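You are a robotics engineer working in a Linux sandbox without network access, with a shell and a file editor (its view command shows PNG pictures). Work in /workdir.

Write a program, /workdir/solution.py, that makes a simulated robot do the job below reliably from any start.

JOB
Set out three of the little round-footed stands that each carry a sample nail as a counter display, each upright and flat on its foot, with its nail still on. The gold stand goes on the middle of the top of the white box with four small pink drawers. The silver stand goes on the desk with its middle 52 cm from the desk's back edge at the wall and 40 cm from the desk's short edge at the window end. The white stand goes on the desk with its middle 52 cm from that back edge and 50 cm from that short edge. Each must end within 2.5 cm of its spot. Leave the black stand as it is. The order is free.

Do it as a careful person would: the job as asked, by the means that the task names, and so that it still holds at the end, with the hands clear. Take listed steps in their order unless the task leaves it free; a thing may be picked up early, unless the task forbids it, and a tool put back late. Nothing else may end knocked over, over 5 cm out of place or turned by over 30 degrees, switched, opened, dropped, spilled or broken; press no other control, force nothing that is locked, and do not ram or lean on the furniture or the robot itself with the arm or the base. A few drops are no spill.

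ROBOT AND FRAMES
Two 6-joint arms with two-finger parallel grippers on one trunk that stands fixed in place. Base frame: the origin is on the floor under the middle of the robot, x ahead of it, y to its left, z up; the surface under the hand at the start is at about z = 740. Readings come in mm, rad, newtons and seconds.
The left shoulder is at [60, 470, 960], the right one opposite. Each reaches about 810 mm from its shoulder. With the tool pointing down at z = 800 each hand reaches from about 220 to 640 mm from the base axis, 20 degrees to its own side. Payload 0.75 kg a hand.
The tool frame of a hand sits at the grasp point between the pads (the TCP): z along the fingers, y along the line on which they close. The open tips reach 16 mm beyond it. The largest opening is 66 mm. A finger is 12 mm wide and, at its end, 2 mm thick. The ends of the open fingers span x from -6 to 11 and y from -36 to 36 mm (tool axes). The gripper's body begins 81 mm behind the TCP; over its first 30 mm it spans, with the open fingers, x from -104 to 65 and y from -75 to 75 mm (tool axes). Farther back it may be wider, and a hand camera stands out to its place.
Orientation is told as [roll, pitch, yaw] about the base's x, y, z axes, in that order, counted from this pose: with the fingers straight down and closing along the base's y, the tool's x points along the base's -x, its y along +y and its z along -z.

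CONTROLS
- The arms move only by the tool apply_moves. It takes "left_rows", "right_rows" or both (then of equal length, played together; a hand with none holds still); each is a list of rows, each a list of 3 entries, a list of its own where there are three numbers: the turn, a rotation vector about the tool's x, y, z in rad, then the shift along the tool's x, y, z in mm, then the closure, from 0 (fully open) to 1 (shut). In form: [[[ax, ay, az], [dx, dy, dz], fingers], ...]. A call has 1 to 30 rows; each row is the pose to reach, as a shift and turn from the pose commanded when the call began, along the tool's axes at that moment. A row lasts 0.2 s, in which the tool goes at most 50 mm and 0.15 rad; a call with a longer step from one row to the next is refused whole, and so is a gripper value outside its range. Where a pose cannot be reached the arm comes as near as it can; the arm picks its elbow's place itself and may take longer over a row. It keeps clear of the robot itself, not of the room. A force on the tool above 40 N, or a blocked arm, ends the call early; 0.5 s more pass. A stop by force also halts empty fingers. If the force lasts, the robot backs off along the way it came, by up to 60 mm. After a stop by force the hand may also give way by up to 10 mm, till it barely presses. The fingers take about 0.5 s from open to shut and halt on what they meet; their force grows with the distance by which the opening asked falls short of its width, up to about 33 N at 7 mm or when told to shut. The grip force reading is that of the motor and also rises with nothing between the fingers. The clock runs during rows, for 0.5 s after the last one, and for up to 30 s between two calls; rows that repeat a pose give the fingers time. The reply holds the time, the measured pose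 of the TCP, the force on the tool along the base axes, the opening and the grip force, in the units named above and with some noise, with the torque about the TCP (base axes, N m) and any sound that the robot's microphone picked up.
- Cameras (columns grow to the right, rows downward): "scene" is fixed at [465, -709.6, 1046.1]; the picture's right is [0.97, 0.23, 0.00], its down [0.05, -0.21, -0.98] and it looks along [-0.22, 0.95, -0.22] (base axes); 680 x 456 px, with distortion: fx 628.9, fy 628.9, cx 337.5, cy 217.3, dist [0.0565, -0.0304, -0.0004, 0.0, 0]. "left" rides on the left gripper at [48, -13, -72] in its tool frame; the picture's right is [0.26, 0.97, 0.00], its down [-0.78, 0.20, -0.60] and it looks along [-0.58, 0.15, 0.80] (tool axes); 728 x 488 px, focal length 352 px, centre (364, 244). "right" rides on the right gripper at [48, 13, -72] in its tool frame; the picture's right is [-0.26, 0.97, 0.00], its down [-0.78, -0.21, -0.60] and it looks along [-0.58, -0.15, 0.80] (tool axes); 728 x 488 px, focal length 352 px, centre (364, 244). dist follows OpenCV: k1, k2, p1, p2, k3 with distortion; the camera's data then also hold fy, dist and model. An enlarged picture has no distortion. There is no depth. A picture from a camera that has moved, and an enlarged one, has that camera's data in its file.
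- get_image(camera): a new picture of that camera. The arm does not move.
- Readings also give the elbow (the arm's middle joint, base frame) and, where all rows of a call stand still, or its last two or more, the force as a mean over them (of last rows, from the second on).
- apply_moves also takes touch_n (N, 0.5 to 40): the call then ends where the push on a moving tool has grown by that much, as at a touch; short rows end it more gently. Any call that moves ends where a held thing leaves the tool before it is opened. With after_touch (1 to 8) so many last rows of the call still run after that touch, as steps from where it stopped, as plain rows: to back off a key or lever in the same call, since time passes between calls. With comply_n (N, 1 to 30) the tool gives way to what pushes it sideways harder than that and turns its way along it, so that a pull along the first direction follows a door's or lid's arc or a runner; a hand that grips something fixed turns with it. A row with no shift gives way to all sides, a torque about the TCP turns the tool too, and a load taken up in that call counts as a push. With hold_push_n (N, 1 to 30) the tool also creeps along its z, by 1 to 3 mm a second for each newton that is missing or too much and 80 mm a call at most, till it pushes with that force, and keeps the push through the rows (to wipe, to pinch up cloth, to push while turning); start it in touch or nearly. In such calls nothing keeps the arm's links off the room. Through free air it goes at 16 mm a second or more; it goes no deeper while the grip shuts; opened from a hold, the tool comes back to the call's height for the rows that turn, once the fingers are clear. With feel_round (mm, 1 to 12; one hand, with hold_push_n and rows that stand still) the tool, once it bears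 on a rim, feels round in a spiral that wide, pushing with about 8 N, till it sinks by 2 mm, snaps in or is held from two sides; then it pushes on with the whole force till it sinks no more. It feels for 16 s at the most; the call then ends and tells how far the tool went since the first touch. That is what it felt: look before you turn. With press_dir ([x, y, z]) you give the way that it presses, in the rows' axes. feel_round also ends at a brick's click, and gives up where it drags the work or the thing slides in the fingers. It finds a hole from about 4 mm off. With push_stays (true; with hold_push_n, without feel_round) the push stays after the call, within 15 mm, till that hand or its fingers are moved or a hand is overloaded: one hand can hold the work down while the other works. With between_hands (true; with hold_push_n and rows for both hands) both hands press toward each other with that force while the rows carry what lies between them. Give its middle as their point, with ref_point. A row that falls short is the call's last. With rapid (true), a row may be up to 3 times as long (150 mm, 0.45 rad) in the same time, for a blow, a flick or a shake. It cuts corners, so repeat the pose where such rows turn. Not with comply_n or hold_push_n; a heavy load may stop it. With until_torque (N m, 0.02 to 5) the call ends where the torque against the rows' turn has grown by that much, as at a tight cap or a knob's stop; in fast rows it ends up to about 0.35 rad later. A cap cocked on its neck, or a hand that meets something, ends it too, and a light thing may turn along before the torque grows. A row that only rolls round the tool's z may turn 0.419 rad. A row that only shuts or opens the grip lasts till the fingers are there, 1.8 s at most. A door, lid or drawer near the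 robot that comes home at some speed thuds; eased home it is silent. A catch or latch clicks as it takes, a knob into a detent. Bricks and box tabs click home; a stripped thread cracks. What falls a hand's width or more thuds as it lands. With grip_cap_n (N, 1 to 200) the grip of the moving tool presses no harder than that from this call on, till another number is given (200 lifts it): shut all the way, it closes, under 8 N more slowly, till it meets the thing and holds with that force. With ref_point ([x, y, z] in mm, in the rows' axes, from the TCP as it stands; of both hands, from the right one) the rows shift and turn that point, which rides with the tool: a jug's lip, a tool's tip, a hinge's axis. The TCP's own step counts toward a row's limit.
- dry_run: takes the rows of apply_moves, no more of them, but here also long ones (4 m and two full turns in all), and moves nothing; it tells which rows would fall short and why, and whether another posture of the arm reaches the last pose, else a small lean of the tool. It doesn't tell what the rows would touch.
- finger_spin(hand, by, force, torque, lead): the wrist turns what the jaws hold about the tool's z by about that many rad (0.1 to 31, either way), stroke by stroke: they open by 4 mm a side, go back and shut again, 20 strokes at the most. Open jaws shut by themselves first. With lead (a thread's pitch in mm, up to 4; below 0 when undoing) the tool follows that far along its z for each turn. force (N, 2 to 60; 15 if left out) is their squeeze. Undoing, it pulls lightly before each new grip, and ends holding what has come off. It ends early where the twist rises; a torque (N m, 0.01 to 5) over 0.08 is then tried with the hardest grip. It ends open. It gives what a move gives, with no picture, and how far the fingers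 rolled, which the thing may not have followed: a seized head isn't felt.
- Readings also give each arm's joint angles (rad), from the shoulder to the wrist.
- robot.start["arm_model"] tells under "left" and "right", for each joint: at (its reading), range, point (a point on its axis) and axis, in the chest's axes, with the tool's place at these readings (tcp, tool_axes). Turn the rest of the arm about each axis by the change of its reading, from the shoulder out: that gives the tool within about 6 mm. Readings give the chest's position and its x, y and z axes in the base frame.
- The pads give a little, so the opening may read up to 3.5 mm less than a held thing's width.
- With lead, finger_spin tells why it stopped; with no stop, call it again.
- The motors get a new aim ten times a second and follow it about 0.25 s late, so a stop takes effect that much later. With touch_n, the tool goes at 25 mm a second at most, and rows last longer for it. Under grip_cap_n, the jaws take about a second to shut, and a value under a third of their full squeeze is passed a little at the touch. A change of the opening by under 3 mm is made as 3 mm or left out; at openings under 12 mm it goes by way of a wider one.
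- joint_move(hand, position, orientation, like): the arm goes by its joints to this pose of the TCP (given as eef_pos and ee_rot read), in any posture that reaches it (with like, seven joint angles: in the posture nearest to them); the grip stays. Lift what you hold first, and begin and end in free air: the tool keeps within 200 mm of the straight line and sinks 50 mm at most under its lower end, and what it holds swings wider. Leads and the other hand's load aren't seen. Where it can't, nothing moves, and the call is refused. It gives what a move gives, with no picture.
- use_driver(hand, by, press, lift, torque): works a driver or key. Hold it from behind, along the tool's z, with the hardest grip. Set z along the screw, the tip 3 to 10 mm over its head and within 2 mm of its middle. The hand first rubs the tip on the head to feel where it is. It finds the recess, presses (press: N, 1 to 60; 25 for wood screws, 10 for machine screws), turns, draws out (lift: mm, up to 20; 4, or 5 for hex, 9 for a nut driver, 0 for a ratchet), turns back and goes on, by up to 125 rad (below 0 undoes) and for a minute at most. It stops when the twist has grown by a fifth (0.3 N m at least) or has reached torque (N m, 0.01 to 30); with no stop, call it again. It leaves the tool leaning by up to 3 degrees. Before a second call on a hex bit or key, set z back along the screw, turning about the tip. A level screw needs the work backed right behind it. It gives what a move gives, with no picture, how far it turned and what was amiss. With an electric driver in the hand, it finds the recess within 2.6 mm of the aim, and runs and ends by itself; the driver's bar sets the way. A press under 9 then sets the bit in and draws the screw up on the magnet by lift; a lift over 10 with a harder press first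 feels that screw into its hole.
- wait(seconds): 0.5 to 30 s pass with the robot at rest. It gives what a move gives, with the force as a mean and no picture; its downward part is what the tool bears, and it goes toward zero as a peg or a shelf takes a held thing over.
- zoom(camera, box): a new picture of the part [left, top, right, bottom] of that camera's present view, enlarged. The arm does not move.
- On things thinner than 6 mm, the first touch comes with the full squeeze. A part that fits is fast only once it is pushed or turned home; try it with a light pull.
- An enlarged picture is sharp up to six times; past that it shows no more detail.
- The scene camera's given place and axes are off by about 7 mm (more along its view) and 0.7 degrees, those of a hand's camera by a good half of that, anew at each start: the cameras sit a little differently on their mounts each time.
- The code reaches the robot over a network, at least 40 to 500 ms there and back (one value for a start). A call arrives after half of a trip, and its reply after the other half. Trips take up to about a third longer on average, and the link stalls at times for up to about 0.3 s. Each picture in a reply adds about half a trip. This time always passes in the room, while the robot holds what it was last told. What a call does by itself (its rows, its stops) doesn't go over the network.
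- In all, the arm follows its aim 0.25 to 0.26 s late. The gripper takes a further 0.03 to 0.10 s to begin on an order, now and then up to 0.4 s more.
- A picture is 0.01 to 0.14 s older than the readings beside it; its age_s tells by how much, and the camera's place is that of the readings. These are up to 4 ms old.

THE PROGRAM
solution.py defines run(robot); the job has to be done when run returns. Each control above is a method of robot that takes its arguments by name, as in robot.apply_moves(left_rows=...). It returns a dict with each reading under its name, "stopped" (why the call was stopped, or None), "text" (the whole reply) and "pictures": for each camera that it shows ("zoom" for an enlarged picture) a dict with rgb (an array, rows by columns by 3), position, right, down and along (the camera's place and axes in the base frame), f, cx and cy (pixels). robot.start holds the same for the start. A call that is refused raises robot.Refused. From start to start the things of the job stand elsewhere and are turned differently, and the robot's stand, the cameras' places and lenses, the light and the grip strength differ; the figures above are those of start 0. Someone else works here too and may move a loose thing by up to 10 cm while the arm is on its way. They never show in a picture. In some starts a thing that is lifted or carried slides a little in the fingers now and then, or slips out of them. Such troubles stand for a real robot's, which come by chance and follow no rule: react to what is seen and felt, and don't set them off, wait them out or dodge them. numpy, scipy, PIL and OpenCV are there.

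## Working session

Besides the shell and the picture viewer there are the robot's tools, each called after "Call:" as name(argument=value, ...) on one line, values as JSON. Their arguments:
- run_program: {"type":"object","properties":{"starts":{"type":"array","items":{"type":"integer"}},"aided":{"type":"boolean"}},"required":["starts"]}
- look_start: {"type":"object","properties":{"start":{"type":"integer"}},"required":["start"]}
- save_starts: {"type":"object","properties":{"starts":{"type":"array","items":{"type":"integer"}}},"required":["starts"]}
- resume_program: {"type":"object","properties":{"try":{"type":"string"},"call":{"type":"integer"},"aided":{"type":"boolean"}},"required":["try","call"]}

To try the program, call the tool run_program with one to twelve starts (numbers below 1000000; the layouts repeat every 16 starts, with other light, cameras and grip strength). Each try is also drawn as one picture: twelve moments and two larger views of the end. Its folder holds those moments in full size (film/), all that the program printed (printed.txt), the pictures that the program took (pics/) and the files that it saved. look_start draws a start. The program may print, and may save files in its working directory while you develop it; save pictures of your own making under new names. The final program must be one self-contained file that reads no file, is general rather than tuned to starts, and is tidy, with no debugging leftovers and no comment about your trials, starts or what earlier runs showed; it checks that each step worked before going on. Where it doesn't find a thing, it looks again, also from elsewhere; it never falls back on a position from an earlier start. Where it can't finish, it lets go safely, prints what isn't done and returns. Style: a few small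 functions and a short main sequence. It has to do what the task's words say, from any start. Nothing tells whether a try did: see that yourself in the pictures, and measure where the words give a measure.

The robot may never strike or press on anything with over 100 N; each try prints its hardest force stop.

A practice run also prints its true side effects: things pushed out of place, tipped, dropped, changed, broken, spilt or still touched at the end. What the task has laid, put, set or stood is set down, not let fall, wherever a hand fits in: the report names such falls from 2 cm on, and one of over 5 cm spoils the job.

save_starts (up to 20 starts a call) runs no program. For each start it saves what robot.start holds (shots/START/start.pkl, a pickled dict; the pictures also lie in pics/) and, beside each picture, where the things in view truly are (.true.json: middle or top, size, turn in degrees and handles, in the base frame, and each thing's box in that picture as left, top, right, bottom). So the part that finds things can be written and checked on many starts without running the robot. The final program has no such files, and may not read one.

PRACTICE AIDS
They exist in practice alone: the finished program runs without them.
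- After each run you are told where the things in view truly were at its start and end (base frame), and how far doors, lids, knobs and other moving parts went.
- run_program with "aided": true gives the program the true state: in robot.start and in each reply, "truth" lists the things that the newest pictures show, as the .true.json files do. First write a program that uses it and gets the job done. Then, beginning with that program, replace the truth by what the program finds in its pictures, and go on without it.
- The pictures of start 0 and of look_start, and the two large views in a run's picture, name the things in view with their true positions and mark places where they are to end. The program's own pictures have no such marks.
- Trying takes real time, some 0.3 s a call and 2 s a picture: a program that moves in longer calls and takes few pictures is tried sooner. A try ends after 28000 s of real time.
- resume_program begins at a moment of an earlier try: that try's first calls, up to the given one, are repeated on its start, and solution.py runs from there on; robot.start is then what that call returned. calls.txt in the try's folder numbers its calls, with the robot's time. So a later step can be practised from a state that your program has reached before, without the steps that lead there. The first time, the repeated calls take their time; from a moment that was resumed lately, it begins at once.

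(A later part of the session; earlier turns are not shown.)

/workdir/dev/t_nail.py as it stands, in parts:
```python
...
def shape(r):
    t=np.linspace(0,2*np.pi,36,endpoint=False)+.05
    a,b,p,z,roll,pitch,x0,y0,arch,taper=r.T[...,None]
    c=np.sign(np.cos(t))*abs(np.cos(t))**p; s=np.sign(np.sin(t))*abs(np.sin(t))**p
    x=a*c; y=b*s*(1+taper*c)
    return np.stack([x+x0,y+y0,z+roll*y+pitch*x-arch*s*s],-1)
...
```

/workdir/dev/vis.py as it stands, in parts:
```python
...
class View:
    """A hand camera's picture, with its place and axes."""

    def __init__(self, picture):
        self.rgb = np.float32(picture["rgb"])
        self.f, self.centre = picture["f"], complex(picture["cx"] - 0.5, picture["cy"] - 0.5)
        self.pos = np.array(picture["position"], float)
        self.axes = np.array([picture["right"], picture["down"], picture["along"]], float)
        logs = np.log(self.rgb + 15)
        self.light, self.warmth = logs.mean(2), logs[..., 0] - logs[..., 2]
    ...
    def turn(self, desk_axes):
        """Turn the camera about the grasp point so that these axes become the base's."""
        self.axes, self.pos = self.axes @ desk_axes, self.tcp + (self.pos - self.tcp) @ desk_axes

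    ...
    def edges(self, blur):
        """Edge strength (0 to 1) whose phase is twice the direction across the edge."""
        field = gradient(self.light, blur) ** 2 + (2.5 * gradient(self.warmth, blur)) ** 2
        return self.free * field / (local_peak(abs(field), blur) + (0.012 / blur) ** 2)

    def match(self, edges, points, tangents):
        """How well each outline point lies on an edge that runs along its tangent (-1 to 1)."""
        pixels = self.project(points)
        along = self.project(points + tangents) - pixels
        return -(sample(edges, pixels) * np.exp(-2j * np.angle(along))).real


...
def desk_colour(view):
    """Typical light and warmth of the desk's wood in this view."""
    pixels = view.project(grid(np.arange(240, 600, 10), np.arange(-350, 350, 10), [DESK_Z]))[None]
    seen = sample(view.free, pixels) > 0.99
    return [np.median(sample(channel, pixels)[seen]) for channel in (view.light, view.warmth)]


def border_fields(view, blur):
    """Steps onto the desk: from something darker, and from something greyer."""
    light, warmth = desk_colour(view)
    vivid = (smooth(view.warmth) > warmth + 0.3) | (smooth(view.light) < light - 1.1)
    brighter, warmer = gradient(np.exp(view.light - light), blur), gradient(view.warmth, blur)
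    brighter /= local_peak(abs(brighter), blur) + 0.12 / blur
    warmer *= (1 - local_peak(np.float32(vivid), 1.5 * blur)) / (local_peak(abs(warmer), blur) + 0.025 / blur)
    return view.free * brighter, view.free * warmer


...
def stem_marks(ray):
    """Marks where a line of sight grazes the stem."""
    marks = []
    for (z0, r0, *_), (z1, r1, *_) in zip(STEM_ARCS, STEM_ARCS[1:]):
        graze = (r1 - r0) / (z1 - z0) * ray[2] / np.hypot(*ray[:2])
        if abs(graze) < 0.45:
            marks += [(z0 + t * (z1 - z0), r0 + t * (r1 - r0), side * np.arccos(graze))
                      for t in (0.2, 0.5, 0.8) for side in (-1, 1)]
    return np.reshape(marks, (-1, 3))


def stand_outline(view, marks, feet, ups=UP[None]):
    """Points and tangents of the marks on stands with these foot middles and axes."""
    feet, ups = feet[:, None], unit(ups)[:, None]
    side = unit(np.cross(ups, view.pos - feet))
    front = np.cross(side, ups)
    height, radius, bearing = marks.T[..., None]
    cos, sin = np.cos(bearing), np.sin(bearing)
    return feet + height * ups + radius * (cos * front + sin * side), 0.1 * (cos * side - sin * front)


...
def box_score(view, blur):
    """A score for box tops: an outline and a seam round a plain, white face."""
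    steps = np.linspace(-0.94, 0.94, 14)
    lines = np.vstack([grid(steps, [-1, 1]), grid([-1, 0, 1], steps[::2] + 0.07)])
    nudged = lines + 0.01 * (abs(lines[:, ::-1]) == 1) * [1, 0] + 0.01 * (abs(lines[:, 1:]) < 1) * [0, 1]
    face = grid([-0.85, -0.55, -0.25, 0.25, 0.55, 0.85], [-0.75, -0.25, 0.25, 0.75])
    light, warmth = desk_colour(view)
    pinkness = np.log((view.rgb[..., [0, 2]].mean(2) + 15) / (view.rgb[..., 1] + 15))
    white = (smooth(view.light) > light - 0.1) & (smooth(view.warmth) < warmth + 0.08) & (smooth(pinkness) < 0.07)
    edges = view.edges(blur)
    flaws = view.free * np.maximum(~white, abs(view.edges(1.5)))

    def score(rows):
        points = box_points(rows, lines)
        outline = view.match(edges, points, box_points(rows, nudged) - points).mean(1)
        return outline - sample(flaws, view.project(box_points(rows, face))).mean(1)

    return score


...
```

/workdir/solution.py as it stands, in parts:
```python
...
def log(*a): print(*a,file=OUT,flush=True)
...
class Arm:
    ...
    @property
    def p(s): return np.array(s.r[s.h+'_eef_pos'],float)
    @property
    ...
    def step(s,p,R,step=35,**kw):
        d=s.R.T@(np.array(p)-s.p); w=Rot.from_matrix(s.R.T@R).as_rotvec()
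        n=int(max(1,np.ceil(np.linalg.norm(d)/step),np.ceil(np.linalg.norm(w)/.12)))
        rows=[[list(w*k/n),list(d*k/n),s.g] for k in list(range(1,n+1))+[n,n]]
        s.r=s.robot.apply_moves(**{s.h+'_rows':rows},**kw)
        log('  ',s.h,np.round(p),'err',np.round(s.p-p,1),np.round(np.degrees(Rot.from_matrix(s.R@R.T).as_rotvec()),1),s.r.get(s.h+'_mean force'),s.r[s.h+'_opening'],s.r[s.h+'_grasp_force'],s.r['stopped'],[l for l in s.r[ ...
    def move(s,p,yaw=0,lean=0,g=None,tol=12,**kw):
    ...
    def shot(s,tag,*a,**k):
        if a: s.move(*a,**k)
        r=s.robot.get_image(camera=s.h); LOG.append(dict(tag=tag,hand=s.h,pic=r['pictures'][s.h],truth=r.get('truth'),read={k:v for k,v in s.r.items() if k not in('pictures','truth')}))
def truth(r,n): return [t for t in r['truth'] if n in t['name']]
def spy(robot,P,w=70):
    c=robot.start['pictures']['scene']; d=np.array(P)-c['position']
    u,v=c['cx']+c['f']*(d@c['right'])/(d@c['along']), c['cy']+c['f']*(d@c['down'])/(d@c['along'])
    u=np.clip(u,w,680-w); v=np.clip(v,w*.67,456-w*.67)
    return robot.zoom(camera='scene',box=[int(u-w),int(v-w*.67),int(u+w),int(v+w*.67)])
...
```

```bash
cd /workdir && cat > dev/main.py <<'E'
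"""Set the gold, silver and white nail stands out as a counter display.

The left hand's camera surveys the desk; the desk's own edges set its axes right.
Each stand is taken by the bulb of its stem under the eye of a hand camera, carried
low and set down by feel. A new survey then checks it and shows what is left to do.
Lengths are in mm, in the base frame.
"""
from collections import namedtuple

import cv2
import numpy as np
from scipy.spatial.transform import Rotation

DESK_SPOTS = {"silver": (520, 400), "white": (520, 500)}  # from the back edge, from the window end
ORDER = "silver", "white", "gold"
CLOSE_ENOUGH = 12

DESK_Z = 740.0
BOX_SIZE = np.array([168.0, 102.0, 91.0])
STAND_RADIUS, STAND_HEIGHT, BULB_HEIGHT, NAIL_HEIGHT = 22, 47, 28.5, 45.5
# Rings of a stand: height, radius, first and last bearing from the side that faces the camera, marks.
FOOT_ARCS = [(0.5, 22, -85, 85, 16), (5.3, 22, -70, 70, 10), (5, 21.8, 95, 150, 7), (5, 21.8, -150, -95, 7)]
STEM_ARCS = [(12.4, 8.3, -90, 90, 7), (19.6, 4.5, -50, 50, 3), (27.8, 7.6, -105, 105, 10), (36.5, 3.8, 0, 0, 0)]

UP = np.array([0.0, 0.0, 1.0])
FLAT = np.array([1.0, 1.0, 0.0])
FINGERS_DOWN = np.diag([-1.0, 1.0, -1.0])
PAD = np.array([3.0, 0.0, 4.0])  # middle of the pads, tool frame
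WIDE_OPEN, WORK_OPENING, GRIP_FORCE = 66, 42, 15
HAND_LENGTH, WRIST_REACH = 200, 565
TRUNK_FRONT, TRUNK_TOP = 177, 840
TRAVEL_Z = DESK_Z + 215
# Where the left hand surveys from: place and yaw; and the leans that sweep its camera over the desk.
VIEWPOINTS = [((210, 110, 1140), -4), ((230, 50, 1090), 2), ((215, 170, 1170), -10), ((260, 100, 1120), 6)]
SWEEP = -4, 8, 20


class Trouble(Exception):
    """A step did not work out."""


Stand = namedtuple("Stand", "foot yaw fit")
Scene = namedtuple("Scene", "corner box stands")
Plan = namedtuple("Plan", "arm pick place")


# ---- Numerical helpers ----

def unit(v):
    return v / np.linalg.norm(v, axis=-1, keepdims=True)


def heading(angle):
    return np.stack([np.cos(angle), np.sin(angle), np.zeros_like(angle)], -1)


def apart(a, b):
    """Distance in the plane of the desk."""
    return np.linalg.norm(a[..., :2] - b[..., :2], axis=-1)


def attitude(yaw, lean):
    """Tool axes for a yaw and an outward lean of the fingers, in degrees."""
    return Rotation.from_euler("xyz", [0, -lean, yaw], degrees=True).as_matrix() @ FINGERS_DOWN


def grid(*axes):
    return np.stack(np.meshgrid(*axes, indexing="ij"), -1).reshape(-1, len(axes))


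def around(guess, spread, count=3000):
    return guess + np.random.default_rng(0).uniform(-1, 1, (count, len(spread))) * spread


def in_chunks(score, rows):
    return np.concatenate([score(part) for part in np.array_split(rows, len(rows) // 4000 + 1)])


def maximise(score, trials, rounds=30, size=200):
    """Breed the best of the trial rows, within their bounds; return the best row and its score."""
    rng = np.random.default_rng(0)
    values, low, high = in_chunks(score, trials), trials.min(0), trials.max(0)
    for _ in range(rounds):
        keep = np.argsort(-values)[:size // 4]
        a, b, c = trials[rng.choice(keep, (3, size))]
        fresh = np.clip(a + rng.uniform(0.05, 0.8, (size, 1)) * (b - c), low, high)
        trials, values = np.vstack([trials[keep], fresh]), np.r_[values[keep], score(fresh)]
    return trials[values.argmax()], values.max()


# ---- Pictures; pixel places and directions are complex numbers, column + 1j * row ----

def smooth(channel, blur=1.5):
    return cv2.GaussianBlur(channel, (0, 0), blur)


def gradient(channel, blur):
    rows, columns = np.gradient(smooth(channel, blur))
    return columns + 1j * rows


def local_peak(size, blur):
    return cv2.dilate(np.float32(size), np.ones((2 * round(1.5 * blur) + 1,) * 2))


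def sample(field, pixels):
    """Field values at a table of pixel places; zero outside the picture."""
    if np.iscomplexobj(field):
        return sample(field.real, pixels) + 1j * sample(field.imag, pixels)
    return cv2.remap(np.float32(field), np.float32(pixels.real), np.float32(pixels.imag), cv2.INTER_LINEAR)


class View:
    """A hand camera's picture, with its place and axes."""

    def __init__(self, picture, tcp):
        self.rgb, self.tcp = np.float32(picture["rgb"]), tcp
        self.f, self.centre = picture["f"], complex(picture["cx"] - 0.5, picture["cy"] - 0.5)
        self.pos = np.array(picture["position"], float)
        self.axes = np.array([picture["right"], picture["down"], picture["along"]], float)
        self.turned = np.eye(3)
        red, green, blue = np.log(self.rgb + 15).transpose(2, 0, 1)
        self.light, self.warmth, self.pinkness = (red + green + blue) / 3, red - blue, (red + blue) / 2 - green
        self.free = np.pad(np.ones(np.subtract(red.shape, 6), np.float32), 3)

    def project(self, points):
        seen = (points - self.pos) @ self.axes.T
        return self.centre + self.f * (seen[..., 0] + 1j * seen[..., 1]) / np.maximum(seen[..., 2], 1)

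    def turn(self, axes):
        """Turn the camera about the grasp point so that these axes become the base's."""
        self.axes, self.turned = self.axes @ axes, self.turned @ axes
        self.pos = self.tcp + (self.pos - self.tcp) @ axes

    def hide(self, points):
        pixels = self.project(points)
        hull = cv2.convexHull(np.int32(np.c_[pixels.real, pixels.imag]))
        cv2.fillConvexPoly(self.free, hull, 0)
        cv2.polylines(self.free, [hull], True, 0, round(self.f / 25))

    def values(self, channel, points):
        """The channel at those of the points that are in sight."""
        pixels = self.project(points)[None]
        seen = sample(self.free, pixels) > 0.99
        return sample(channel, pixels)[seen] if seen.any() else np.zeros(1)

    def edges(self, blur):
        """Edge strength (0 to 1) whose phase is twice the direction across the edge."""
        field = gradient(self.light, blur) ** 2 + (2.5 * gradient(self.warmth, blur)) ** 2
        return self.free * field / (local_peak(abs(field), blur) + (0.012 / blur) ** 2)

    def match(self, edges, points, tangents):
        """How well each outline point lies on an edge that runs along its tangent (-1 to 1)."""
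        pixels = self.project(points)
        along = self.project(points + tangents) - pixels
        return -(sample(edges, pixels) * np.exp(-2j * np.angle(along))).real


def finger_edges(side, opening):
    """Corners of a finger's silhouette in the tool frame, from its root round the tip and back."""
    corners = np.array([[22.6, 24.8, -49], [7.1, 3.9, 16], [7.1, 0, 16], [-2.1, 0, 16], [-27.7, 6.8, -59],
                        [-10, 40, -75]])
    return (corners + [0, opening / 2, 0]) * [1, side, 1]


def camera_seat(view, tool, opening):
    """How far the camera truly sits from its given place (tool axes), from the open fingertips."""
    points, outward = [], []
    for side in (-1, 1):
        root, tip, inner, lower, lower_root, _ = finger_edges(side, opening) @ tool.T + view.tcp
        for start, end, share, count in (tip, root, 0.4, 12), (inner, lower, 1, 6), (lower, lower_root, 0.4, 12):
            line = np.linspace(start, start + share * (end - start), count + 2)[1:-1]
            pixels = view.project(line)
            normal = 1j * (pixels[-1] - pixels[0])
            inside = view.project((tip + root + lower + lower_root) / 4) - pixels[0]
            points += list(line)
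            outward += [-normal / abs(normal) * np.sign((inside / normal).real)] * count

    def score(shifts):
        pixels = view.project(np.array(points) - (shifts @ tool.T)[:, None])
        return (sample(slope, pixels) * np.conj(outward)).real.mean(1)

    seat = np.zeros(3)
    for blur, spread in (5, 13), (1.5, 3):
        slope = gradient(view.light, blur)
        slope /= local_peak(abs(slope), blur) + 0.2 / blur
        seat, _ = maximise(score, around(seat, [spread] * 3))
    return seat


# ---- The desk ----

def desk_colour(view):
    """Typical light and warmth of the desk's wood in this view."""
    wood = grid(np.arange(240, 600, 10), np.arange(-350, 350, 10), [DESK_Z])
    return [np.median(view.values(channel, wood)) for channel in (view.light, view.warmth)]


def border_fields(view, blur):
    """Steps onto the desk: from something darker, and from something greyer."""
    light, warmth = desk_colour(view)
    vivid = (smooth(view.warmth) > warmth + 0.3) | (smooth(view.light) < light - 1.1)
    brighter, warmer = gradient(np.exp(view.light - light), blur), gradient(view.warmth, blur)
    brighter /= local_peak(abs(brighter), blur) + 0.12 / blur
    warmer *= (1 - local_peak(vivid, 1.5 * blur)) / (local_peak(abs(warmer), blur) + 0.025 / blur)
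    return view.free * brighter, view.free * warmer


def border_support(view, fields, lines, inward):
    """Share of each line's points that lie on a step onto the desk."""
    pixels = view.project(lines)
    normal = 1j * np.gradient(pixels, axis=-1)
    normal *= np.sign(((view.project(lines + inward) - pixels) * normal.conj()).real)
    return np.max([(sample(field, pixels) * np.exp(-1j * np.angle(normal))).real for field in fields], 0).mean(-1)


def find_border(view, fields, inward, span, place, spread, skew):
    """Best straight border with the desk on this side; returns the plane of sight to it and its support."""
    axis = np.argmax(np.abs(inward))

    def lines(rows):
        points = np.full((len(rows), 120, 3), DESK_Z)
        points[..., 1 - axis] = np.linspace(*span, 120)
        points[..., axis] = rows[:, :1] + rows[:, 1:] * np.linspace(-1, 1, 120)
        return points

    best, support = maximise(lambda rows: border_support(view, fields, lines(rows), inward),
                             around([place, 0], [spread, skew]), rounds=15)
    return unit(np.cross(*(lines(best[None])[0, [0, -1]] - view.pos))), support


def find_corner(view):
    """Set the view right by the desk's front, back and window-end edges; return the corner of the last two."""
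    front, back, end, depth = 220, 1100, 450, 260
    limits = (170, 70), (380, 130), (250, 35)
    for blur in 3, 2, 1.3:
        brighter, warmer = border_fields(view, blur)
        either = [brighter, warmer] if blur < 3 else [brighter]
        planes, support = zip(find_border(view, [brighter], [1, 0, 0], (end - 600, end), front, *limits[0]),
                              find_border(view, [warmer], [-1, 0, 0], (end - 600, end), back, *limits[1]),
                              find_border(view, either, [0, -1, 0], (front, front + depth), end, *limits[2]))
        y = unit(np.cross(planes[0], planes[1]))
        x = unit(np.cross(y, planes[2]))
        x, y = x * np.sign(x[0]), y * np.sign(y[1])
        axes = np.c_[x, y, np.cross(x, y)]
        view.turn(axes)
        if not Rotation.from_matrix(view.turned).magnitude() < 0.2:
            return None
        front, back, end = [view.pos[k] + n[2] * (view.pos[2] - DESK_Z) / n[k]
                            for n, k in zip(planes @ axes, (0, 0, 1))]
        limits, depth = ((8, 8), (20, 20), (25, 25)), back - front
    note("corner", [front, back, end], support, Rotation.from_matrix(view.turned).as_rotvec(degrees=True))
    return np.array([back, end, DESK_Z]) if np.all(np.greater(support, [0.2, 0.3, 0.17])) else None


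def align(view, corner):
    """Turn the view a little, so that the desk's edges run from the known corner."""
    steps = np.linspace(0, 1, 120)[:, None]
    back, end = corner - steps * [0, 600, 0], corner - steps * [800, 0, 0]

    def score(rows):
        turns = Rotation.from_rotvec(-rows, degrees=True).as_matrix()
        return (border_support(view, [warmer], view.tcp + (back - view.tcp) @ turns, [-1, 0, 0])
                + border_support(view, [brighter, warmer], view.tcp + (end - view.tcp) @ turns, [0, -1, 0])
                - 0.02 * (rows ** 2).sum(1))

    brighter, warmer = border_fields(view, 1.5)
    best, support = maximise(score, around(np.zeros(3), [2, 2, 2], 1500), rounds=12)
    note("align", best, support)
    view.turn(Rotation.from_rotvec(best, degrees=True).as_matrix())


# ---- The box; a box is x, y, z of the middle of its top, and its yaw ----

def box_points(boxes, spots):
    """Places of spots (-1 to 1 along both sides) on the tops of these boxes."""
    along, across = (spots * BOX_SIZE[:2] / 2).T[..., None]
    return boxes[:, None, :3] + along * heading(boxes[:, 3:]) + across * heading(boxes[:, 3:] + np.pi / 2)


def beyond_box(box, points):
    """How far the points lie beyond the box's ends, sides and top; below zero within."""
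    local = (points - box[:3]) @ Rotation.from_rotvec(box[3] * UP).as_matrix()
    return np.concatenate([abs(local[..., :2]) - BOX_SIZE[:2] / 2, local[..., 2:]], -1)


def box_score(view, blur):
    """A score for box tops: an outline and a seam round a plain, white face."""
    steps = np.linspace(-0.94, 0.94, 14)
    sides, ends = grid(steps, [-1, 1]), grid([-1, 0, 1], steps[::2] + 0.07)
    lines, onward = np.vstack([sides, ends]), np.vstack([sides + [0.01, 0], ends + [0, 0.01]])
    face = grid(steps[abs(steps) > 0.1] * 0.9, steps[::2] * 0.85 + 0.06)
    light, warmth = desk_colour(view)
    white = (smooth(view.light) > light - 0.1) & (smooth(view.warmth) < warmth + 0.08) & (smooth(view.pinkness) < 0.07)
    edges, flaws = view.edges(blur), view.free * np.maximum(~white, abs(view.edges(1.5)))

    def score(boxes):
        points = box_points(boxes, lines)
        outline = view.match(edges, points, box_points(boxes, onward) - points).mean(1)
        return outline - sample(flaws, view.project(box_points(boxes, face))).mean(1)

    return score


def find_box(view):
    trials = grid(np.arange(260, 660, 9), np.arange(-60, 420, 9), [DESK_Z + BOX_SIZE[2]], np.arange(0, 3.3, 0.1))
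    rough, _ = maximise(box_score(view, 4), trials, rounds=8)
    box, fit = maximise(box_score(view, 2), around(rough, [6, 6, 0, 0.08], 500), rounds=10)
    note("box", box, fit)
    return box, fit


# ---- The stands ----

def arc_marks(arcs):
    """Rows of height, radius and bearing along the arcs."""
    return np.array([(z, r, bearing) for z, r, *sweep in arcs for bearing in np.radians(np.linspace(*sweep))])


def stem_marks(ray):
    """Marks where a line of sight grazes the stem."""
    marks = []
    for (z0, r0, *_), (z1, r1, *_) in zip(STEM_ARCS, STEM_ARCS[1:]):
        graze = (r1 - r0) / (z1 - z0) * ray[2] / np.hypot(*ray[:2])
        if abs(graze) < 0.45:
            marks += [(z0 + t * (z1 - z0), r0 + t * (r1 - r0), side * np.arccos(graze))
                      for t in (0.2, 0.5, 0.8) for side in (-1, 1)]
    return np.reshape(marks, (-1, 3))


def stand_outline(view, marks, feet, ups=UP[None]):
    """Points and tangents of the marks on stands with these foot middles and axes."""
    feet, ups = feet[:, None], unit(ups)[:, None]
    side = unit(np.cross(ups, view.pos - feet))
    front = np.cross(side, ups)
    height, radius, bearing = marks.T[..., None]
    cos, sin = np.cos(bearing), np.sin(bearing)
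    return feet + height * ups + radius * (cos * front + sin * side), 0.1 * (cos * side - sin * front)


def colour_of(view, foot):
    """Name of the colour of a stand's foot, judged against what lies round it; None if it is none of theirs."""
    ring = heading(np.linspace(0, 2 * np.pi, 48, endpoint=False))
    near = ring[ring @ unit((view.pos - foot) * FLAT) > -0.5]
    on, off = np.vstack([15 * near + 9 * UP, 18 * near + 7 * UP]), np.vstack([32 * ring, 40 * ring])
    light, warmth = [view.values(channel, foot + on) - np.median(view.values(channel, foot + off))
                     for channel in (view.light, view.warmth)]
    dim, middle, bright = np.percentile(light, [15, 50, 85])
    view.colour = dim, middle, bright, np.median(warmth)  # DEV
    if np.median(warmth) > 0.45:
        return "gold"
    if bright < -1.1:
        return "black"
    if dim < -0.55:
        return "silver"
    return "white" if middle - 2 * np.median(warmth) > 0.08 else None


def fit_stand(view, foot, across, deep, level):
    """Foot middle and axis of the stand near this place and on about this level, and how well it fits."""
    ray = unit(view.pos - foot)
    side = unit(np.cross(UP, ray))
    basis = np.array([side, np.cross(side, UP), ray])
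    marks = np.vstack([arc_marks(FOOT_ARCS + STEM_ARCS), stem_marks(ray)])
    millimetre = view.f / np.linalg.norm(view.pos - foot)

    def score(rows):
        feet = foot + rows[:, :3] @ basis
        doubt = 2 * (rows[:, 3:5] ** 2).sum(1) + 0.001 * (feet[:, 2] - level) ** 2
        return view.match(edges, *stand_outline(view, marks, feet, rows[:, 3:])).mean(1) - doubt

    pose = np.r_[0, 0, 0, UP]
    for blur, spread in (millimetre, [across, across, deep, 0, 0, 0]), (1.5, [2, 3, min(deep, 7), 0.12, 0.12, 0]):
        edges = view.edges(blur)
        pose, fit = maximise(score, around(pose, spread, 6000))
    return foot + pose[:3] @ basis, unit(pose[3:]), fit


def fit_nail(view, top):
    """Direction of the nail about this point, and how well its outline fits."""
    circle = heading(np.linspace(0, 2 * np.pi, 36, endpoint=False))
    along, across = (np.sign(circle) * abs(circle) ** 0.6).T[:2, :, None]
    edges = view.edges(1.5)

    def score(rows):
        points = (rows[:, None, :3] + 13 * along * (heading(rows[:, 3:]) + 0.14 * UP)
                  + 7 * across * heading(rows[:, 3:] + np.pi / 2))
        tangents = 0.02 * (np.roll(points, -1, 1) - np.roll(points, 1, 1))
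        return np.average(view.match(edges, points, tangents), 1, np.linalg.norm(tangents, axis=-1))

    best, fit = maximise(score, around([*top, 0], [2, 2, 1, np.pi]))
    return best[3], fit


def likely_feet(view, box, count=10):
    """Places on the desk and the box that look most like the foot of a stand, best first."""
    edges, marks = view.edges(1.2), arc_marks(FOOT_ARCS)
    feet = grid(np.arange(190, 660, 3.0), np.arange(-450, 420, 3.0), [DESK_Z])
    feet[beyond_box(box, feet).max(1) < 0, 2] = box[2]
    values = in_chunks(lambda part: view.match(edges, *stand_outline(view, marks, part)).mean(1), feet)
    for _ in range(count):
        foot = feet[values.argmax()]
        view.score = values.max()  # DEV
        values[apart(feet, foot) < 30] = -1
        if len(view.values(view.light, foot + grid([-20, 20], [-20, 20], [0, STAND_HEIGHT]))) >= 7:
            yield foot


def find_stands(arm, view, box, stands):
    """Add the stands in this view that are not yet known, each confirmed in an enlarged picture."""
    for guess in likely_feet(view, box):
        name = colour_of(view, guess)
        note("  cand", guess, view.score, name, view.colour)
        if name is None or name in stands or any(apart(guess, known.foot) < 30 for known in stands.values()):
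            continue
        close = arm.enlarge(view, guess + 20 * UP)
        foot, up, fit = fit_stand(close, guess, 7, 0, guess[2])
        name = colour_of(close, foot)
        yaw, nail_fit = fit_nail(close, foot + NAIL_HEIGHT * up)
        note("zoomed", name, foot, up, fit, close.colour, "nail", np.degrees(yaw), nail_fit)
        if name and name not in stands and fit > 0.33:
            stands[name] = Stand(foot, yaw, fit)


# ---- The arms ----

class Arm:
    """One arm with its camera. The joints are soft, so every move starts from the measured pose."""

    def __init__(self, robot, name):
        self.robot, self.name, self.side = robot, name, 1 if name == "left" else -1
        self.shoulder = np.array([60.0, 470.0 * self.side, 960.0])
        self.closure, self.seat = 0.0, None
        self.read(robot.start)

    def read(self, reply):
        self.tcp = np.array(reply[self.name + "_eef_pos"], float)
        self.tool = Rotation.from_euler("xyz", reply[self.name + "_ee_rot"]).as_matrix() @ FINGERS_DOWN
        self.opening = reply[self.name + "_opening"]

    def play(self, shift, turn=np.zeros(3), stride=30, **options):
        """One call: a shift along the base's axes and a turn about the tool's, then a short rest."""
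        count = int(max(np.linalg.norm(shift) / stride, np.linalg.norm(turn) / 0.1)) + 1
        shares = list(np.arange(1, min(count, 29) + 1) / count)
        rows = [[(turn * share).tolist(), (shift @ self.tool * share).tolist(), self.closure]
                for share in shares + shares[-1:]]
        reply = self.robot.apply_moves(**{self.name + "_rows": rows}, **options)
        self.read(reply)
        if reply["stopped"]:
            raise Trouble(f"the {self.name} arm was stopped: {reply['stopped']}")

    def move(self, target, tool=None, within=15, stride=30):
        """Go to the pose, pushing on where friction holds the arm back."""
        tool, gain = self.tool if tool is None else tool, 1
        for _ in range(8):
            start = self.tcp
            self.play(gain * (target - start), Rotation.from_matrix(self.tool.T @ tool).as_rotvec(), stride)
            left = np.linalg.norm(target - self.tcp)
            if left < within:
                return
            gain = 1.7 if 0.7 * np.linalg.norm(target - start) < left < 6 else 1
        if left > within + 10:
            raise Trouble(f"the {self.name} arm cannot get where it has to")

    def grip(self, opening):
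        self.closure = 1 - opening / WIDE_OPEN
        for _ in range(2):
            self.play(np.zeros(3), grip_cap_n=GRIP_FORCE)

    def rise(self):
        if self.tcp[2] < TRAVEL_Z - 20:
            self.move(self.tcp * FLAT + TRAVEL_Z * UP, within=25)

    def park(self):
        place = np.array([250.0, 400.0 * self.side, DESK_Z + 300])
        if np.linalg.norm(self.tcp - place) > 40:
            self.rise()
            self.closure = 0.0
            self.move(place, attitude(0, 0), within=30)

    def view(self, picture):
        view = View(picture, self.tcp)
        if self.seat is None:
            self.seat = camera_seat(view, self.tool, self.opening)
            note("seat", self.name, self.seat)
        view.pos += self.tool @ self.seat
        for side in (-1, 1):
            view.hide(finger_edges(side, self.opening) @ self.tool.T + self.tcp)
        return view

    def look(self):
        return self.view(self.robot.get_image(camera=self.name)["pictures"][self.name])

    def enlarge(self, view, point):
        """A new, enlarged picture of the part of the view round this point."""
        size, pixel = np.array(view.light.shape[::-1]), view.project(point)
        corner = np.clip([pixel.real, pixel.imag] - size / 8, 0, size * 3 / 4).astype(int)
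        reply = self.robot.zoom(camera=self.name, box=np.r_[corner, corner + size // 4].tolist())
        close = self.view(reply["pictures"]["zoom"])
        close.turn(view.turned)
        return close


# ---- Surveying ----

def sight_corner(arm, place, yaw):
    """Look at the desk's edges from this viewpoint; return the corrected view and the corner, or None."""
    arm.rise()
    arm.closure = 0.0
    arm.move(np.array(place, float), attitude(yaw, SWEEP[0]))
    view = arm.look()
    return view, find_corner(view)


def measure_corner(arm):
    """The desk's back corner at the window end, once two viewpoints agree on it."""
    corners = []
    for viewpoint in VIEWPOINTS[1::-1] + VIEWPOINTS[2:] + VIEWPOINTS:
        _, corner = sight_corner(arm, *viewpoint)
        if corner is not None:
            for other in corners:
                if apart(corner, other) < 15:
                    return (corner + other) / 2
            corners.append(corner)
    raise Trouble("the desk's edges were not found")


def sweep(arm, place, yaw, known_corner):
    """Views over the desk from one viewpoint, far to near, each set right by the desk's edges."""
    first, corner = sight_corner(arm, place, yaw)
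    if corner is None or apart(corner, known_corner) > 18:
        return
    for lean in SWEEP[::-1]:
        arm.move(np.array(place, float), attitude(yaw, lean))
        view = arm.look()
        view.turn(first.turned)
        align(view, corner)
        yield view, corner


def survey(left, right, known_corner):
    """Find the box and the four stands, going on to other viewpoints while something is missing."""
    right.park()
    box, box_fit, stands = None, 0.2, {}
    for viewpoint in VIEWPOINTS:
        for view, corner in sweep(left, *viewpoint, known_corner):
            box, box_fit = max((box, box_fit), find_box(view), key=lambda found: found[1])
            if box is not None:
                find_stands(left, view, box, stands)
            if len(stands) == 4:
                return Scene(corner, box, stands)
    if box is None:
        raise Trouble("the white box was not found")
    return Scene(known_corner, box, stands)


def spot_of(scene, name):
    return scene.corner - [*DESK_SPOTS[name], 0] if name in DESK_SPOTS else scene.box[:3]


def unfinished(scene):
    return [name for name in ORDER
            if name not in scene.stands or apart(scene.stands[name].foot, spot_of(scene, name)) > CLOSE_ENOUGH]


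# ---- Planning ----

def grasp_point(foot, tool, up=UP):
    return foot + BULB_HEIGHT * up - tool @ PAD


def hand_hull():
    """Points round the working fingers, the gripper's body and its camera, in the tool frame."""
    depth, x, y = grid(np.arange(0, 100, 12), [-1, 0, 1], [-1, 1]).T
    fingers = np.c_[2.5 + x * (4.5 + 0.29 * depth), y * (WORK_OPENING / 2 + 4 + 0.32 * depth), 16 - depth]
    body = grid(np.linspace(-104, 65, 8), np.linspace(-70, 70, 7), [-81, -111])
    return np.vstack([fingers, body, grid([30, 66], [-32, 0, 32], [-62])])


def clearance(scene, name, points):
    """Least distance of the points from the box, the other stands and the robot's trunk."""
    beyond = [beyond_box(scene.box, points), points[:, ::2] - [TRUNK_FRONT, TRUNK_TOP]]
    beyond += [np.c_[apart(points, stand.foot) - STAND_RADIUS, points[:, 2] - stand.foot[2] - STAND_HEIGHT]
               for other, stand in scene.stands.items() if other != name]
    return min((np.linalg.norm(np.maximum(gaps, 0), axis=1) + np.minimum(gaps.max(1), 0)).min() for gaps in beyond)


def awkwardness(scene, name, arm, foot, tool):
    """Cost of holding the stand at this place: grows with a stretched arm and with little room for the hand."""
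    tcp = grasp_point(foot, tool)
    stretch = np.linalg.norm(tcp - HAND_LENGTH * tool[:, 2] - arm.shoulder) - WRIST_REACH
    squeeze = 22 - clearance(scene, name, tcp + hand_hull() @ tool.T)
    return (max(stretch, 0) ** 2 + 2 * max(squeeze, 0) ** 2) / 10


def plan_move(scene, name, arms):
    """Choose the hand and its attitudes: closing across the nail, with one lean for taking and setting down."""
    stand, spot = scene.stands[name], spot_of(scene, name)
    nail = (np.degrees(stand.yaw) + 90) % 180 - 90
    options = []
    for arm in arms:
        for lean, side, skew in grid(np.arange(12, 41, 4), [nail, nail - 180 * np.sign(nail)], [-15, 0, 15]):
            pick = attitude(side + skew, lean)
            cost = awkwardness(scene, name, arm, stand.foot, pick) + abs(lean - 20) / 4 + abs(skew) + abs(side) / 10
            for yaw in range(-90, 91, 10):
                place = attitude(yaw, lean)
                options.append((cost + awkwardness(scene, name, arm, spot, place) + abs(yaw - side) / 5,
                                Plan(arm, pick, place)))
    cost, plan = min(options, key=lambda option: option[0])
    note("plan", name, cost, plan.arm.name, *[Rotation.from_matrix(t @ FINGERS_DOWN).as_euler("xyz", degrees=True) for t in plan[1:]])
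    return plan


def carry_height(scene, name):
    """Level for the foot that clears everything on the straight way to the spot."""
    start, spot = scene.stands[name].foot, spot_of(scene, name)
    level = max(start[2], spot[2]) + 22
    way = np.linspace(start, spot, 30)[3:-3] * FLAT
    ring = STAND_RADIUS * heading(np.linspace(0, 2 * np.pi, 12))
    while clearance(scene, name, (way[:, None] + ring + level * UP).reshape(-1, 3)) < 15:
        level += 5
    return level


# ---- Handling ----

def take(arm, name, foot, tool):
    """Close in on the stand, looking at each stage, and grip the bulb of its stem."""
    level, up, planned = foot[2], UP, tool
    arm.rise()
    arm.closure = 1 - WORK_OPENING / WIDE_OPEN
    hover = grasp_point(foot, tool) - 100 * tool[:, 2]
    arm.move(hover * FLAT + max(TRAVEL_Z, hover[2]) * UP, tool)
    for back, within, across in (100, 6, 28), (45, 3, 12), (12, 2, 7), (0, 1.5, 6), (0, 1.2, 5), (0, 1.2, 5):
        arm.move(grasp_point(foot, tool, up) - back * tool[:, 2], tool, within, stride=5 + back / 4)
        view = arm.look()
        foot, up, fit = fit_stand(view, foot, across, 8, level)
        miss = np.linalg.norm(grasp_point(foot, arm.tool, up) - arm.tcp)
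        note("servo", back, foot, np.degrees(up[:2]), fit, colour_of(view, foot), view.colour, "miss", (grasp_point(foot, arm.tool, up) - arm.tcp) @ arm.tool)
        if fit < 0.3 or (back == 100 and colour_of(view, foot) != name):
            raise Trouble(f"the {name} stand is not where it was")
        if back == 45:
            tool = Rotation.from_rotvec(np.cross(UP, up)).as_matrix() @ planned
        if miss < 2.5:
            break
    arm.grip(0)
    check_hold(arm, name)


def check_hold(arm, name):
    if not 8 < arm.opening < 20:
        raise Trouble(f"the {name} stand is not in the fingers")


def carry(arm, name, target, tool):
    """Go to the target in short legs, so that the soft arm keeps to the line."""
    start, turn = arm.tcp, Rotation.from_matrix(arm.tool @ tool.T).as_rotvec()
    for share in np.linspace(0, 1, int(np.linalg.norm(target - start) / 60) + 2)[1:]:
        leg_tool = Rotation.from_rotvec(turn * (1 - share)).as_matrix() @ tool
        arm.move(start + share * (target - start), leg_tool, within=4 if share == 1 else 8, stride=14)
        check_hold(arm, name)


def set_down(arm, name, target):
    """Lower the stand in small steps until it stops sinking, and take the push off again."""
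    lag = 0
    while lag < (4 if arm.tcp[2] < target[2] + 9 else 30):
        if arm.tcp[2] < target[2] - 14:
            raise Trouble(f"nothing bears the {name} stand at its spot")
        height = arm.tcp[2]
        step = 3 if height < target[2] + 14 else 6
        arm.play(np.clip(target - arm.tcp, -2, 2) * FLAT - step * UP)
        check_hold(arm, name)
        sunk = height - arm.tcp[2]
        lag = 0 if sunk > 0.6 * step else lag + step - sunk
    note("touch", arm.tcp - target)
    arm.play((lag + 3) * UP)


def let_go(arm):
    arm.grip(WORK_OPENING)
    arm.move(arm.tcp - 60 * arm.tool[:, 2], within=10, stride=12)


def move_stand(scene, name, arms):
    """Take the stand, carry it by the surveyed offset to its spot and leave it there."""
    foot, spot = scene.stands[name].foot, spot_of(scene, name)
    arm, pick, place = plan_move(scene, name, arms)
    for other in arms:
        if other is not arm:
            other.park()
    try:
        take(arm, name, foot, pick)
        hold, tool = arm.tcp - grasp_point(foot, pick), place @ pick.T @ arm.tool
        level, target = carry_height(scene, name), grasp_point(spot, place) + hold
        note("hold", hold, level, spot)
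        carry(arm, name, arm.tcp + (level - foot[2]) * UP, arm.tool)
        arm.look()  # DEV
        carry(arm, name, target + (level - spot[2]) * UP, tool)
        arm.look()  # DEV
        set_down(arm, name, target)
        arm.look()  # DEV
    finally:
        let_go(arm)
        arm.look()  # DEV


def run(robot):
    left, right = arms = Arm(robot, "left"), Arm(robot, "right")
    for arm in arms:
        arm.view(robot.start["pictures"][arm.name])
    right.park()
    corner = measure_corner(left)
    for _ in range(7):
        scene = survey(left, right, corner)
        todo = unfinished(scene)
        note("SCENE", scene.corner, scene.box, *[f"{n} {s.foot.round()}" for n, s in scene.stands.items()], todo)
        ready = [name for name in todo if name in scene.stands]
        if not ready:
            break
        try:
            move_stand(scene, ready[0], arms)
        except Trouble as trouble:
            print(trouble)
    for arm in arms:
        arm.park()
    print("Not done:", todo)
E
cat > dev/harness.py <<'E'


# ---- development harness ----
import pickle, time
_OUT = open('log.txt', 'w'); _LOG = []; _N = [0]
def _f(x):
    if isinstance(x, str) or x is None: return str(x)
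    try:
        a = np.asarray(x, float); return np.array2string(a, precision=2 if abs(a).max() < 4 else 1, suppress_small=True, floatmode='fixed')
    except Exception: return str(x)
def note(*a): print(*[_f(x) for x in a], file=_OUT, flush=True)
class _Spy:
    def __init__(s, r): s.r, s.start, s.Refused = r, r.start, r.Refused
    def __getattr__(s, n):
        def call(**k):
            rep = getattr(s.r, n)(**k); _LOG.append((n, k, rep))
            if n == 'apply_moves':
                h = 'left' if 'left_rows' in k else 'right'
                note('      mv', len(_LOG).__str__(), h[0], rep['t'], k[h + '_rows'][-1][1], '->', rep[h + '_eef_pos'], np.degrees(rep[h + '_ee_rot']).round(1).tolist().__str__(), 'F', rep[h + '_wrist_force'], rep[h + '_opening'], rep[h + '_grasp_force'], rep['stopped'] or '',
                     *[l for l in rep['text'].split('\n') if l and not l.startswith(('left', 'right', 'chest', 't:'))])
            else:
                note('    pic', len(_LOG).__str__(), n, *['%s %s t%s y%s' % (t['name'][:6], t['centre'], t['tilt'], t['yaw']) for t in rep.get('truth') or [] if n != 'zoom' and ('practice stand' in t['name'] or 'organiser' in t['name'])])
            return rep
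        return call
_run = run
def run(robot):
    t = time.process_time()
    try: _run(_Spy(robot))
    finally:
        note('cpu', time.process_time() - t); pickle.dump((robot.start, _LOG), open('log.pkl', 'wb'))
E
cat > build.sh <<'E'
#!/bin/bash
# dev: main + logging harness ; final: strip note() and DEV lines
if [ "$1" = final ]; then grep -v -e '^ *note(' -e '# DEV$' dev/main.py > solution.py; else cat dev/main.py dev/harness.py > solution.py; fi
python3 -m py_compile solution.py && wc -l solution.py
E
chmod +x build.sh && ./build.sh
```

```text
757 solution.py
```

Call:
run_program(starts=[0,2,14], aided=true)

```text
start 0: the program ran to its end; ended at 415 s after 290 calls; force stops 0; side effects: none; picture: runs/006_start0/film.png
truly, at the start (base frame, mm): gold practice stand middle [340.0, -10.0, 761.0], turned -90.0 degrees; nail art organiser middle [443.0, 143.0, 785.0], turned 118.0 degrees; silver practice stand middle [340.0, -110.0, 761.0], turned -90.0 degrees; white practice stand middle [360.0, -220.0, 761.0], turned -90.0 degrees; rough-edged practice nail middle [360.0, -220.0, 782.0], turned -90.0 degrees; natural practice nail middle [340.0, -110.0, 782.0], turned -90.0 degrees; used practice nail middle [360.0, -330.0, 782.0], turned -90.0 degrees; black practice stand middle [360.0, -330.0, 761.0], turned -90.0 degrees; natural practice nail middle [340.0, -10.0, 782.0], turned -90.0 degrees; pad dish middle [502.0, -250.0, 748.0], turned -90.0 degrees; cotton pad middle [502.0, -250.0, 745.0], its own corners [[468.0, -231.0, 745.0], [477.0, -280.0, 745.0], [536.0, -270.0, 745.0], [527.0, -220.0, 745.0]], 100% lying open; dispenser lid middle [614.0, -220.0, 838.0], turned to 0.0 degrees (shut 0.0, open 125.0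); dispenser pump head middle [615.0, -220.0, 786.0], turned -90.0 degrees; pink gel polish brush cap middle [610.0, -130.0, 778.0], turned -107.0 degrees; remover dispenser middle [615.0, -220.0, 782.0], turned -90.0 degrees; cotton pad middle [500.0, -370.0, 741.0], its own corners [[463.0, -357.0, 741.0], [480.0, -404.0, 741.0], [537.0, -383.0, 741.0], [520.0, -336.0, 741.0]], 100% lying open
truly, at the end (base frame, mm): gold practice stand middle [439.0, 140.0, 852.0], turned -93.0 degrees; nail art organiser middle [443.0, 143.0, 785.0], turned 118.0 degrees; silver practice stand middle [467.0, -2.0, 761.0], turned -34.0 degrees; manicure desk top [605.0, -550.0, 740.0], turned -90.0 degrees; white practice stand middle [475.0, -105.0, 761.0], turned -88.0 degrees; used practice nail middle [360.0, -330.0, 782.0], turned -90.0 degrees; case catch middle [449.0, 283.0, 842.0], turned to 0.0 degrees (shut 0.0, open 90.0); black practice stand middle [360.0, -330.0, 761.0], turned -90.0 degrees; natural practice nail middle [439.0, 140.0, 873.0], turned -93.0 degrees; case lid middle [538.0, 325.0, 832.0], turned to -0.0 degrees (shut 0.0, open 100.0); travel case middle [534.0, 325.0, 788.0], turned -90.0 degrees; cotton pad middle [500.0, -370.0, 741.0], its own corners [[463.0, -357.0, 741.0], [480.0, -404.0, 741.0], [537.0, -383.0, 741.0], [520.0, -336.0, 741.0]], 100% lying open; pad dish middle [502.0, -250.0, 748.0], turned -90.0 degrees; cotton pad middle [502.0, -250.0, 745.0], its own corners [[468.0, -231.0, 745.0], [477.0, -280.0, 745.0], [536.0, -270.0, 745.0], [527.0, -220.0, 745.0]], 100% lying open
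truly, parts that move: dispenser lid turns from 0 (shut) to 125 (open) degrees: 0 at the start, 0 to 0 on the way, 0 at the end; case catch turns from 0 (shut) to 90 (open) degrees: 0 at the start, 0 to 0 on the way, 0 at the end; sixty second key slides from 0 (shut) to 2 (open) mm: -0 at the start, -0 to -0 on the way, -0 at the end; thirty second key slides from 0 (shut) to 2 (open) mm: -0 at the start, -0 to -0 on the way, -0 at the end; case lid turns from 0 (shut) to 100 (open) degrees: -0 at the start, -0 to -0 on the way, -0 at the end
Not done: []

start 2: the program ran to its end; ended at 305 s after 231 calls; force stops 0; side effects: none; picture: runs/006_start2/film.png
truly, at the start (base frame, mm): gold practice stand middle [290.0, 90.0, 761.0], turned -90.0 degrees; nail art organiser middle [398.0, 283.0, 785.0], turned 0.0 degrees; silver practice stand middle [290.0, -10.0, 761.0], turned -90.0 degrees; white practice stand middle [310.0, -120.0, 761.0], turned -90.0 degrees; rough-edged practice nail middle [310.0, -120.0, 782.0], turned -90.0 degrees; natural practice nail middle [290.0, -10.0, 782.0], turned -90.0 degrees; used practice nail middle [310.0, -230.0, 782.0], turned -90.0 degrees; dispenser lid middle [564.0, -120.0, 838.0], turned to 0.0 degrees (shut 0.0, open 125.0); natural practice nail middle [290.0, 90.0, 782.0], turned -90.0 degrees; case catch middle [399.0, 383.0, 842.0], turned to 0.0 degrees (shut 0.0, open 90.0); tips drawer middle [357.0, 280.0, 800.0], slid to 0.0 (shut 0.0, open 75.0); pad dish middle [452.0, -150.0, 748.0], turned -90.0 degrees; cotton pad middle [452.0, -150.0, 745.0], its own corners [[418.0, -131.0, 745.0], [427.0, -180.0, 745.0], [486.0, -169.0, 745.0], [477.0, -120.0, 745.0]], 100%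 lying open; dispenser pump head middle [565.0, -120.0, 786.0], turned -90.0 degrees; tape drawer middle [439.0, 280.0, 800.0], slid to 0.0 (shut 0.0, open 75.0); black practice stand middle [310.0, -230.0, 761.0], turned -90.0 degrees
truly, at the end (base frame, mm): gold practice stand middle [394.0, 288.0, 852.0], turned -89.0 degrees; nail art organiser middle [398.0, 283.0, 785.0], turned 0.0 degrees; silver practice stand middle [423.0, 102.0, 761.0], turned -92.0 degrees; manicure desk top [555.0, -450.0, 740.0], turned -90.0 degrees; white practice stand middle [422.0, -6.0, 761.0], turned -84.0 degrees; natural practice nail middle [394.0, 288.0, 873.0], turned -89.0 degrees; case catch middle [399.0, 383.0, 842.0], turned to 0.0 degrees (shut 0.0, open 90.0); tips drawer middle [357.0, 280.0, 800.0], slid to 0.0 (shut 0.0, open 75.0); case lid middle [488.0, 425.0, 832.0], turned to -0.0 degrees (shut 0.0, open 100.0); used practice nail middle [310.0, -230.0, 782.0], turned -90.0 degrees; tools drawer middle [357.0, 280.0, 757.0], slid to 0.0 (shut 0.0, open 75.0); tape drawer middle [439.0, 280.0, 800.0], slid to 0.0 (shut 0.0, open 75.0); black practice stand middle [310.0, -230.0, 761.0], turned -90.0 degrees; travel case middle [483.0, 425.0, 788.0], turned -90.0 degrees; spare drawer middle [439.0, 280.0, 757.0], slid to 0.0 (shut 0.0, open 75.0); thirty second key middle [570.0, 293.0, 848.0], slid to -0.0 (shut 0.0, open 2.0)
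truly, parts that move: dispenser lid turns from 0 (shut) to 125 (open) degrees: 0 at the start, 0 to 0 on the way, 0 at the end; case catch turns from 0 (shut) to 90 (open) degrees: 0 at the start, 0 to 0 on the way, 0 at the end; tips drawer slides from 0 (shut) to 75 (open) mm: 0 at the start, 0 to 0 on the way, 0 at the end; tape drawer slides from 0 (shut) to 75 (open) mm: 0 at the start, 0 to 0 on the way, 0 at the end; thirty second key slides from 0 (shut) to 2 (open) mm: -0 at the start, -0 to -0 on the way, -0 at the end; sixty second key slides from 0 (shut) to 2 (open) mm: -0 at the start, -0 to -0 on the way, -0 at the end; tools drawer slides from 0 (shut) to 75 (open) mm: 0 at the start, 0 to 0 on the way, 0 at the end; case lid turns from 0 (shut) to 100 (open) degrees: -0 at the start, -0 to -0 on the way, -0 at the end
Not done: ['gold']

start 14: the program ran to its end; ended at 411 s after 310 calls; force stops 0; side effects: none; picture: runs/006_start14/film.png
truly, at the start (base frame, mm): gold practice stand middle [390.0, -10.0, 761.0], turned -90.0 degrees; nail art organiser middle [496.0, 151.0, 785.0], turned 105.0 degrees; silver practice stand middle [390.0, -110.0, 761.0], turned -90.0 degrees; white practice stand middle [410.0, -220.0, 761.0], turned -90.0 degrees; rough-edged practice nail middle [410.0, -220.0, 782.0], turned -90.0 degrees; natural practice nail middle [390.0, -110.0, 782.0], turned -90.0 degrees; natural practice nail middle [390.0, -10.0, 782.0], turned -90.0 degrees; used practice nail middle [410.0, -330.0, 782.0], turned -90.0 degrees; black practice stand middle [410.0, -330.0, 761.0], turned -90.0 degrees; case catch middle [499.0, 283.0, 842.0], turned to 0.0 degrees (shut 0.0, open 90.0); pad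 dish middle [552.0, -250.0, 748.0], turned -90.0 degrees; cotton pad middle [552.0, -250.0, 745.0], its own corners [[518.0, -231.0, 745.0], [527.0, -280.0, 745.0], [586.0, -270.0, 745.0], [577.0, -220.0, 745.0]], 100% lying open; dispenser lid middle [664.0, -220.0, 838.0], turned to 0.0 degrees (shut 0.0, open 125.0); dispenser pump head middle [665.0, -220.0, 786.0], turned -90.0 degrees; pink gel polish brush cap middle [660.0, -130.0, 778.0], turned -107.0 degrees; sixty second key middle [670.0, 107.0, 848.0], slid to -0.0 (shut 0.0, open 2.0)
truly, at the end (base frame, mm): gold practice stand middle [487.0, 148.0, 852.0], turned -94.0 degrees; nail art organiser middle [496.0, 151.0, 785.0], turned 105.0 degrees; silver practice stand middle [523.0, 1.0, 761.0], turned -65.0 degrees; manicure desk top [655.0, -550.0, 740.0], turned -90.0 degrees; white practice stand middle [525.0, -98.0, 761.0], turned -89.0 degrees; used practice nail middle [410.0, -330.0, 782.0], turned -90.0 degrees; case catch middle [499.0, 283.0, 842.0], turned to 0.0 degrees (shut 0.0, open 90.0); black practice stand middle [410.0, -330.0, 761.0], turned -90.0 degrees; natural practice nail middle [487.0, 148.0, 873.0], turned -94.0 degrees; case lid middle [588.0, 325.0, 832.0], turned to -0.0 degrees (shut 0.0, open 100.0); cotton pad middle [550.0, -370.0, 741.0], its own corners [[513.0, -357.0, 741.0], [530.0, -404.0, 741.0], [587.0, -383.0, 741.0], [570.0, -336.0, 741.0]], 100% lying open; travel case middle [584.0, 325.0, 788.0], turned -90.0 degrees
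truly, parts that move: case catch turns from 0 (shut) to 90 (open) degrees: 0 at the start, 0 to 0 on the way, 0 at the end; dispenser lid turns from 0 (shut) to 125 (open) degrees: 0 at the start, 0 to 0 on the way, 0 at the end; sixty second key slides from 0 (shut) to 2 (open) mm: -0 at the start, -0 to -0 on the way, -0 at the end; thirty second key slides from 0 (shut) to 2 (open) mm: -0 at the start, -0 to -0 on the way, -0 at the end; case lid turns from 0 (shut) to 100 (open) degrees: -0 at the start, -0 to -0 on the way, -0 at the end
Not done: []
```

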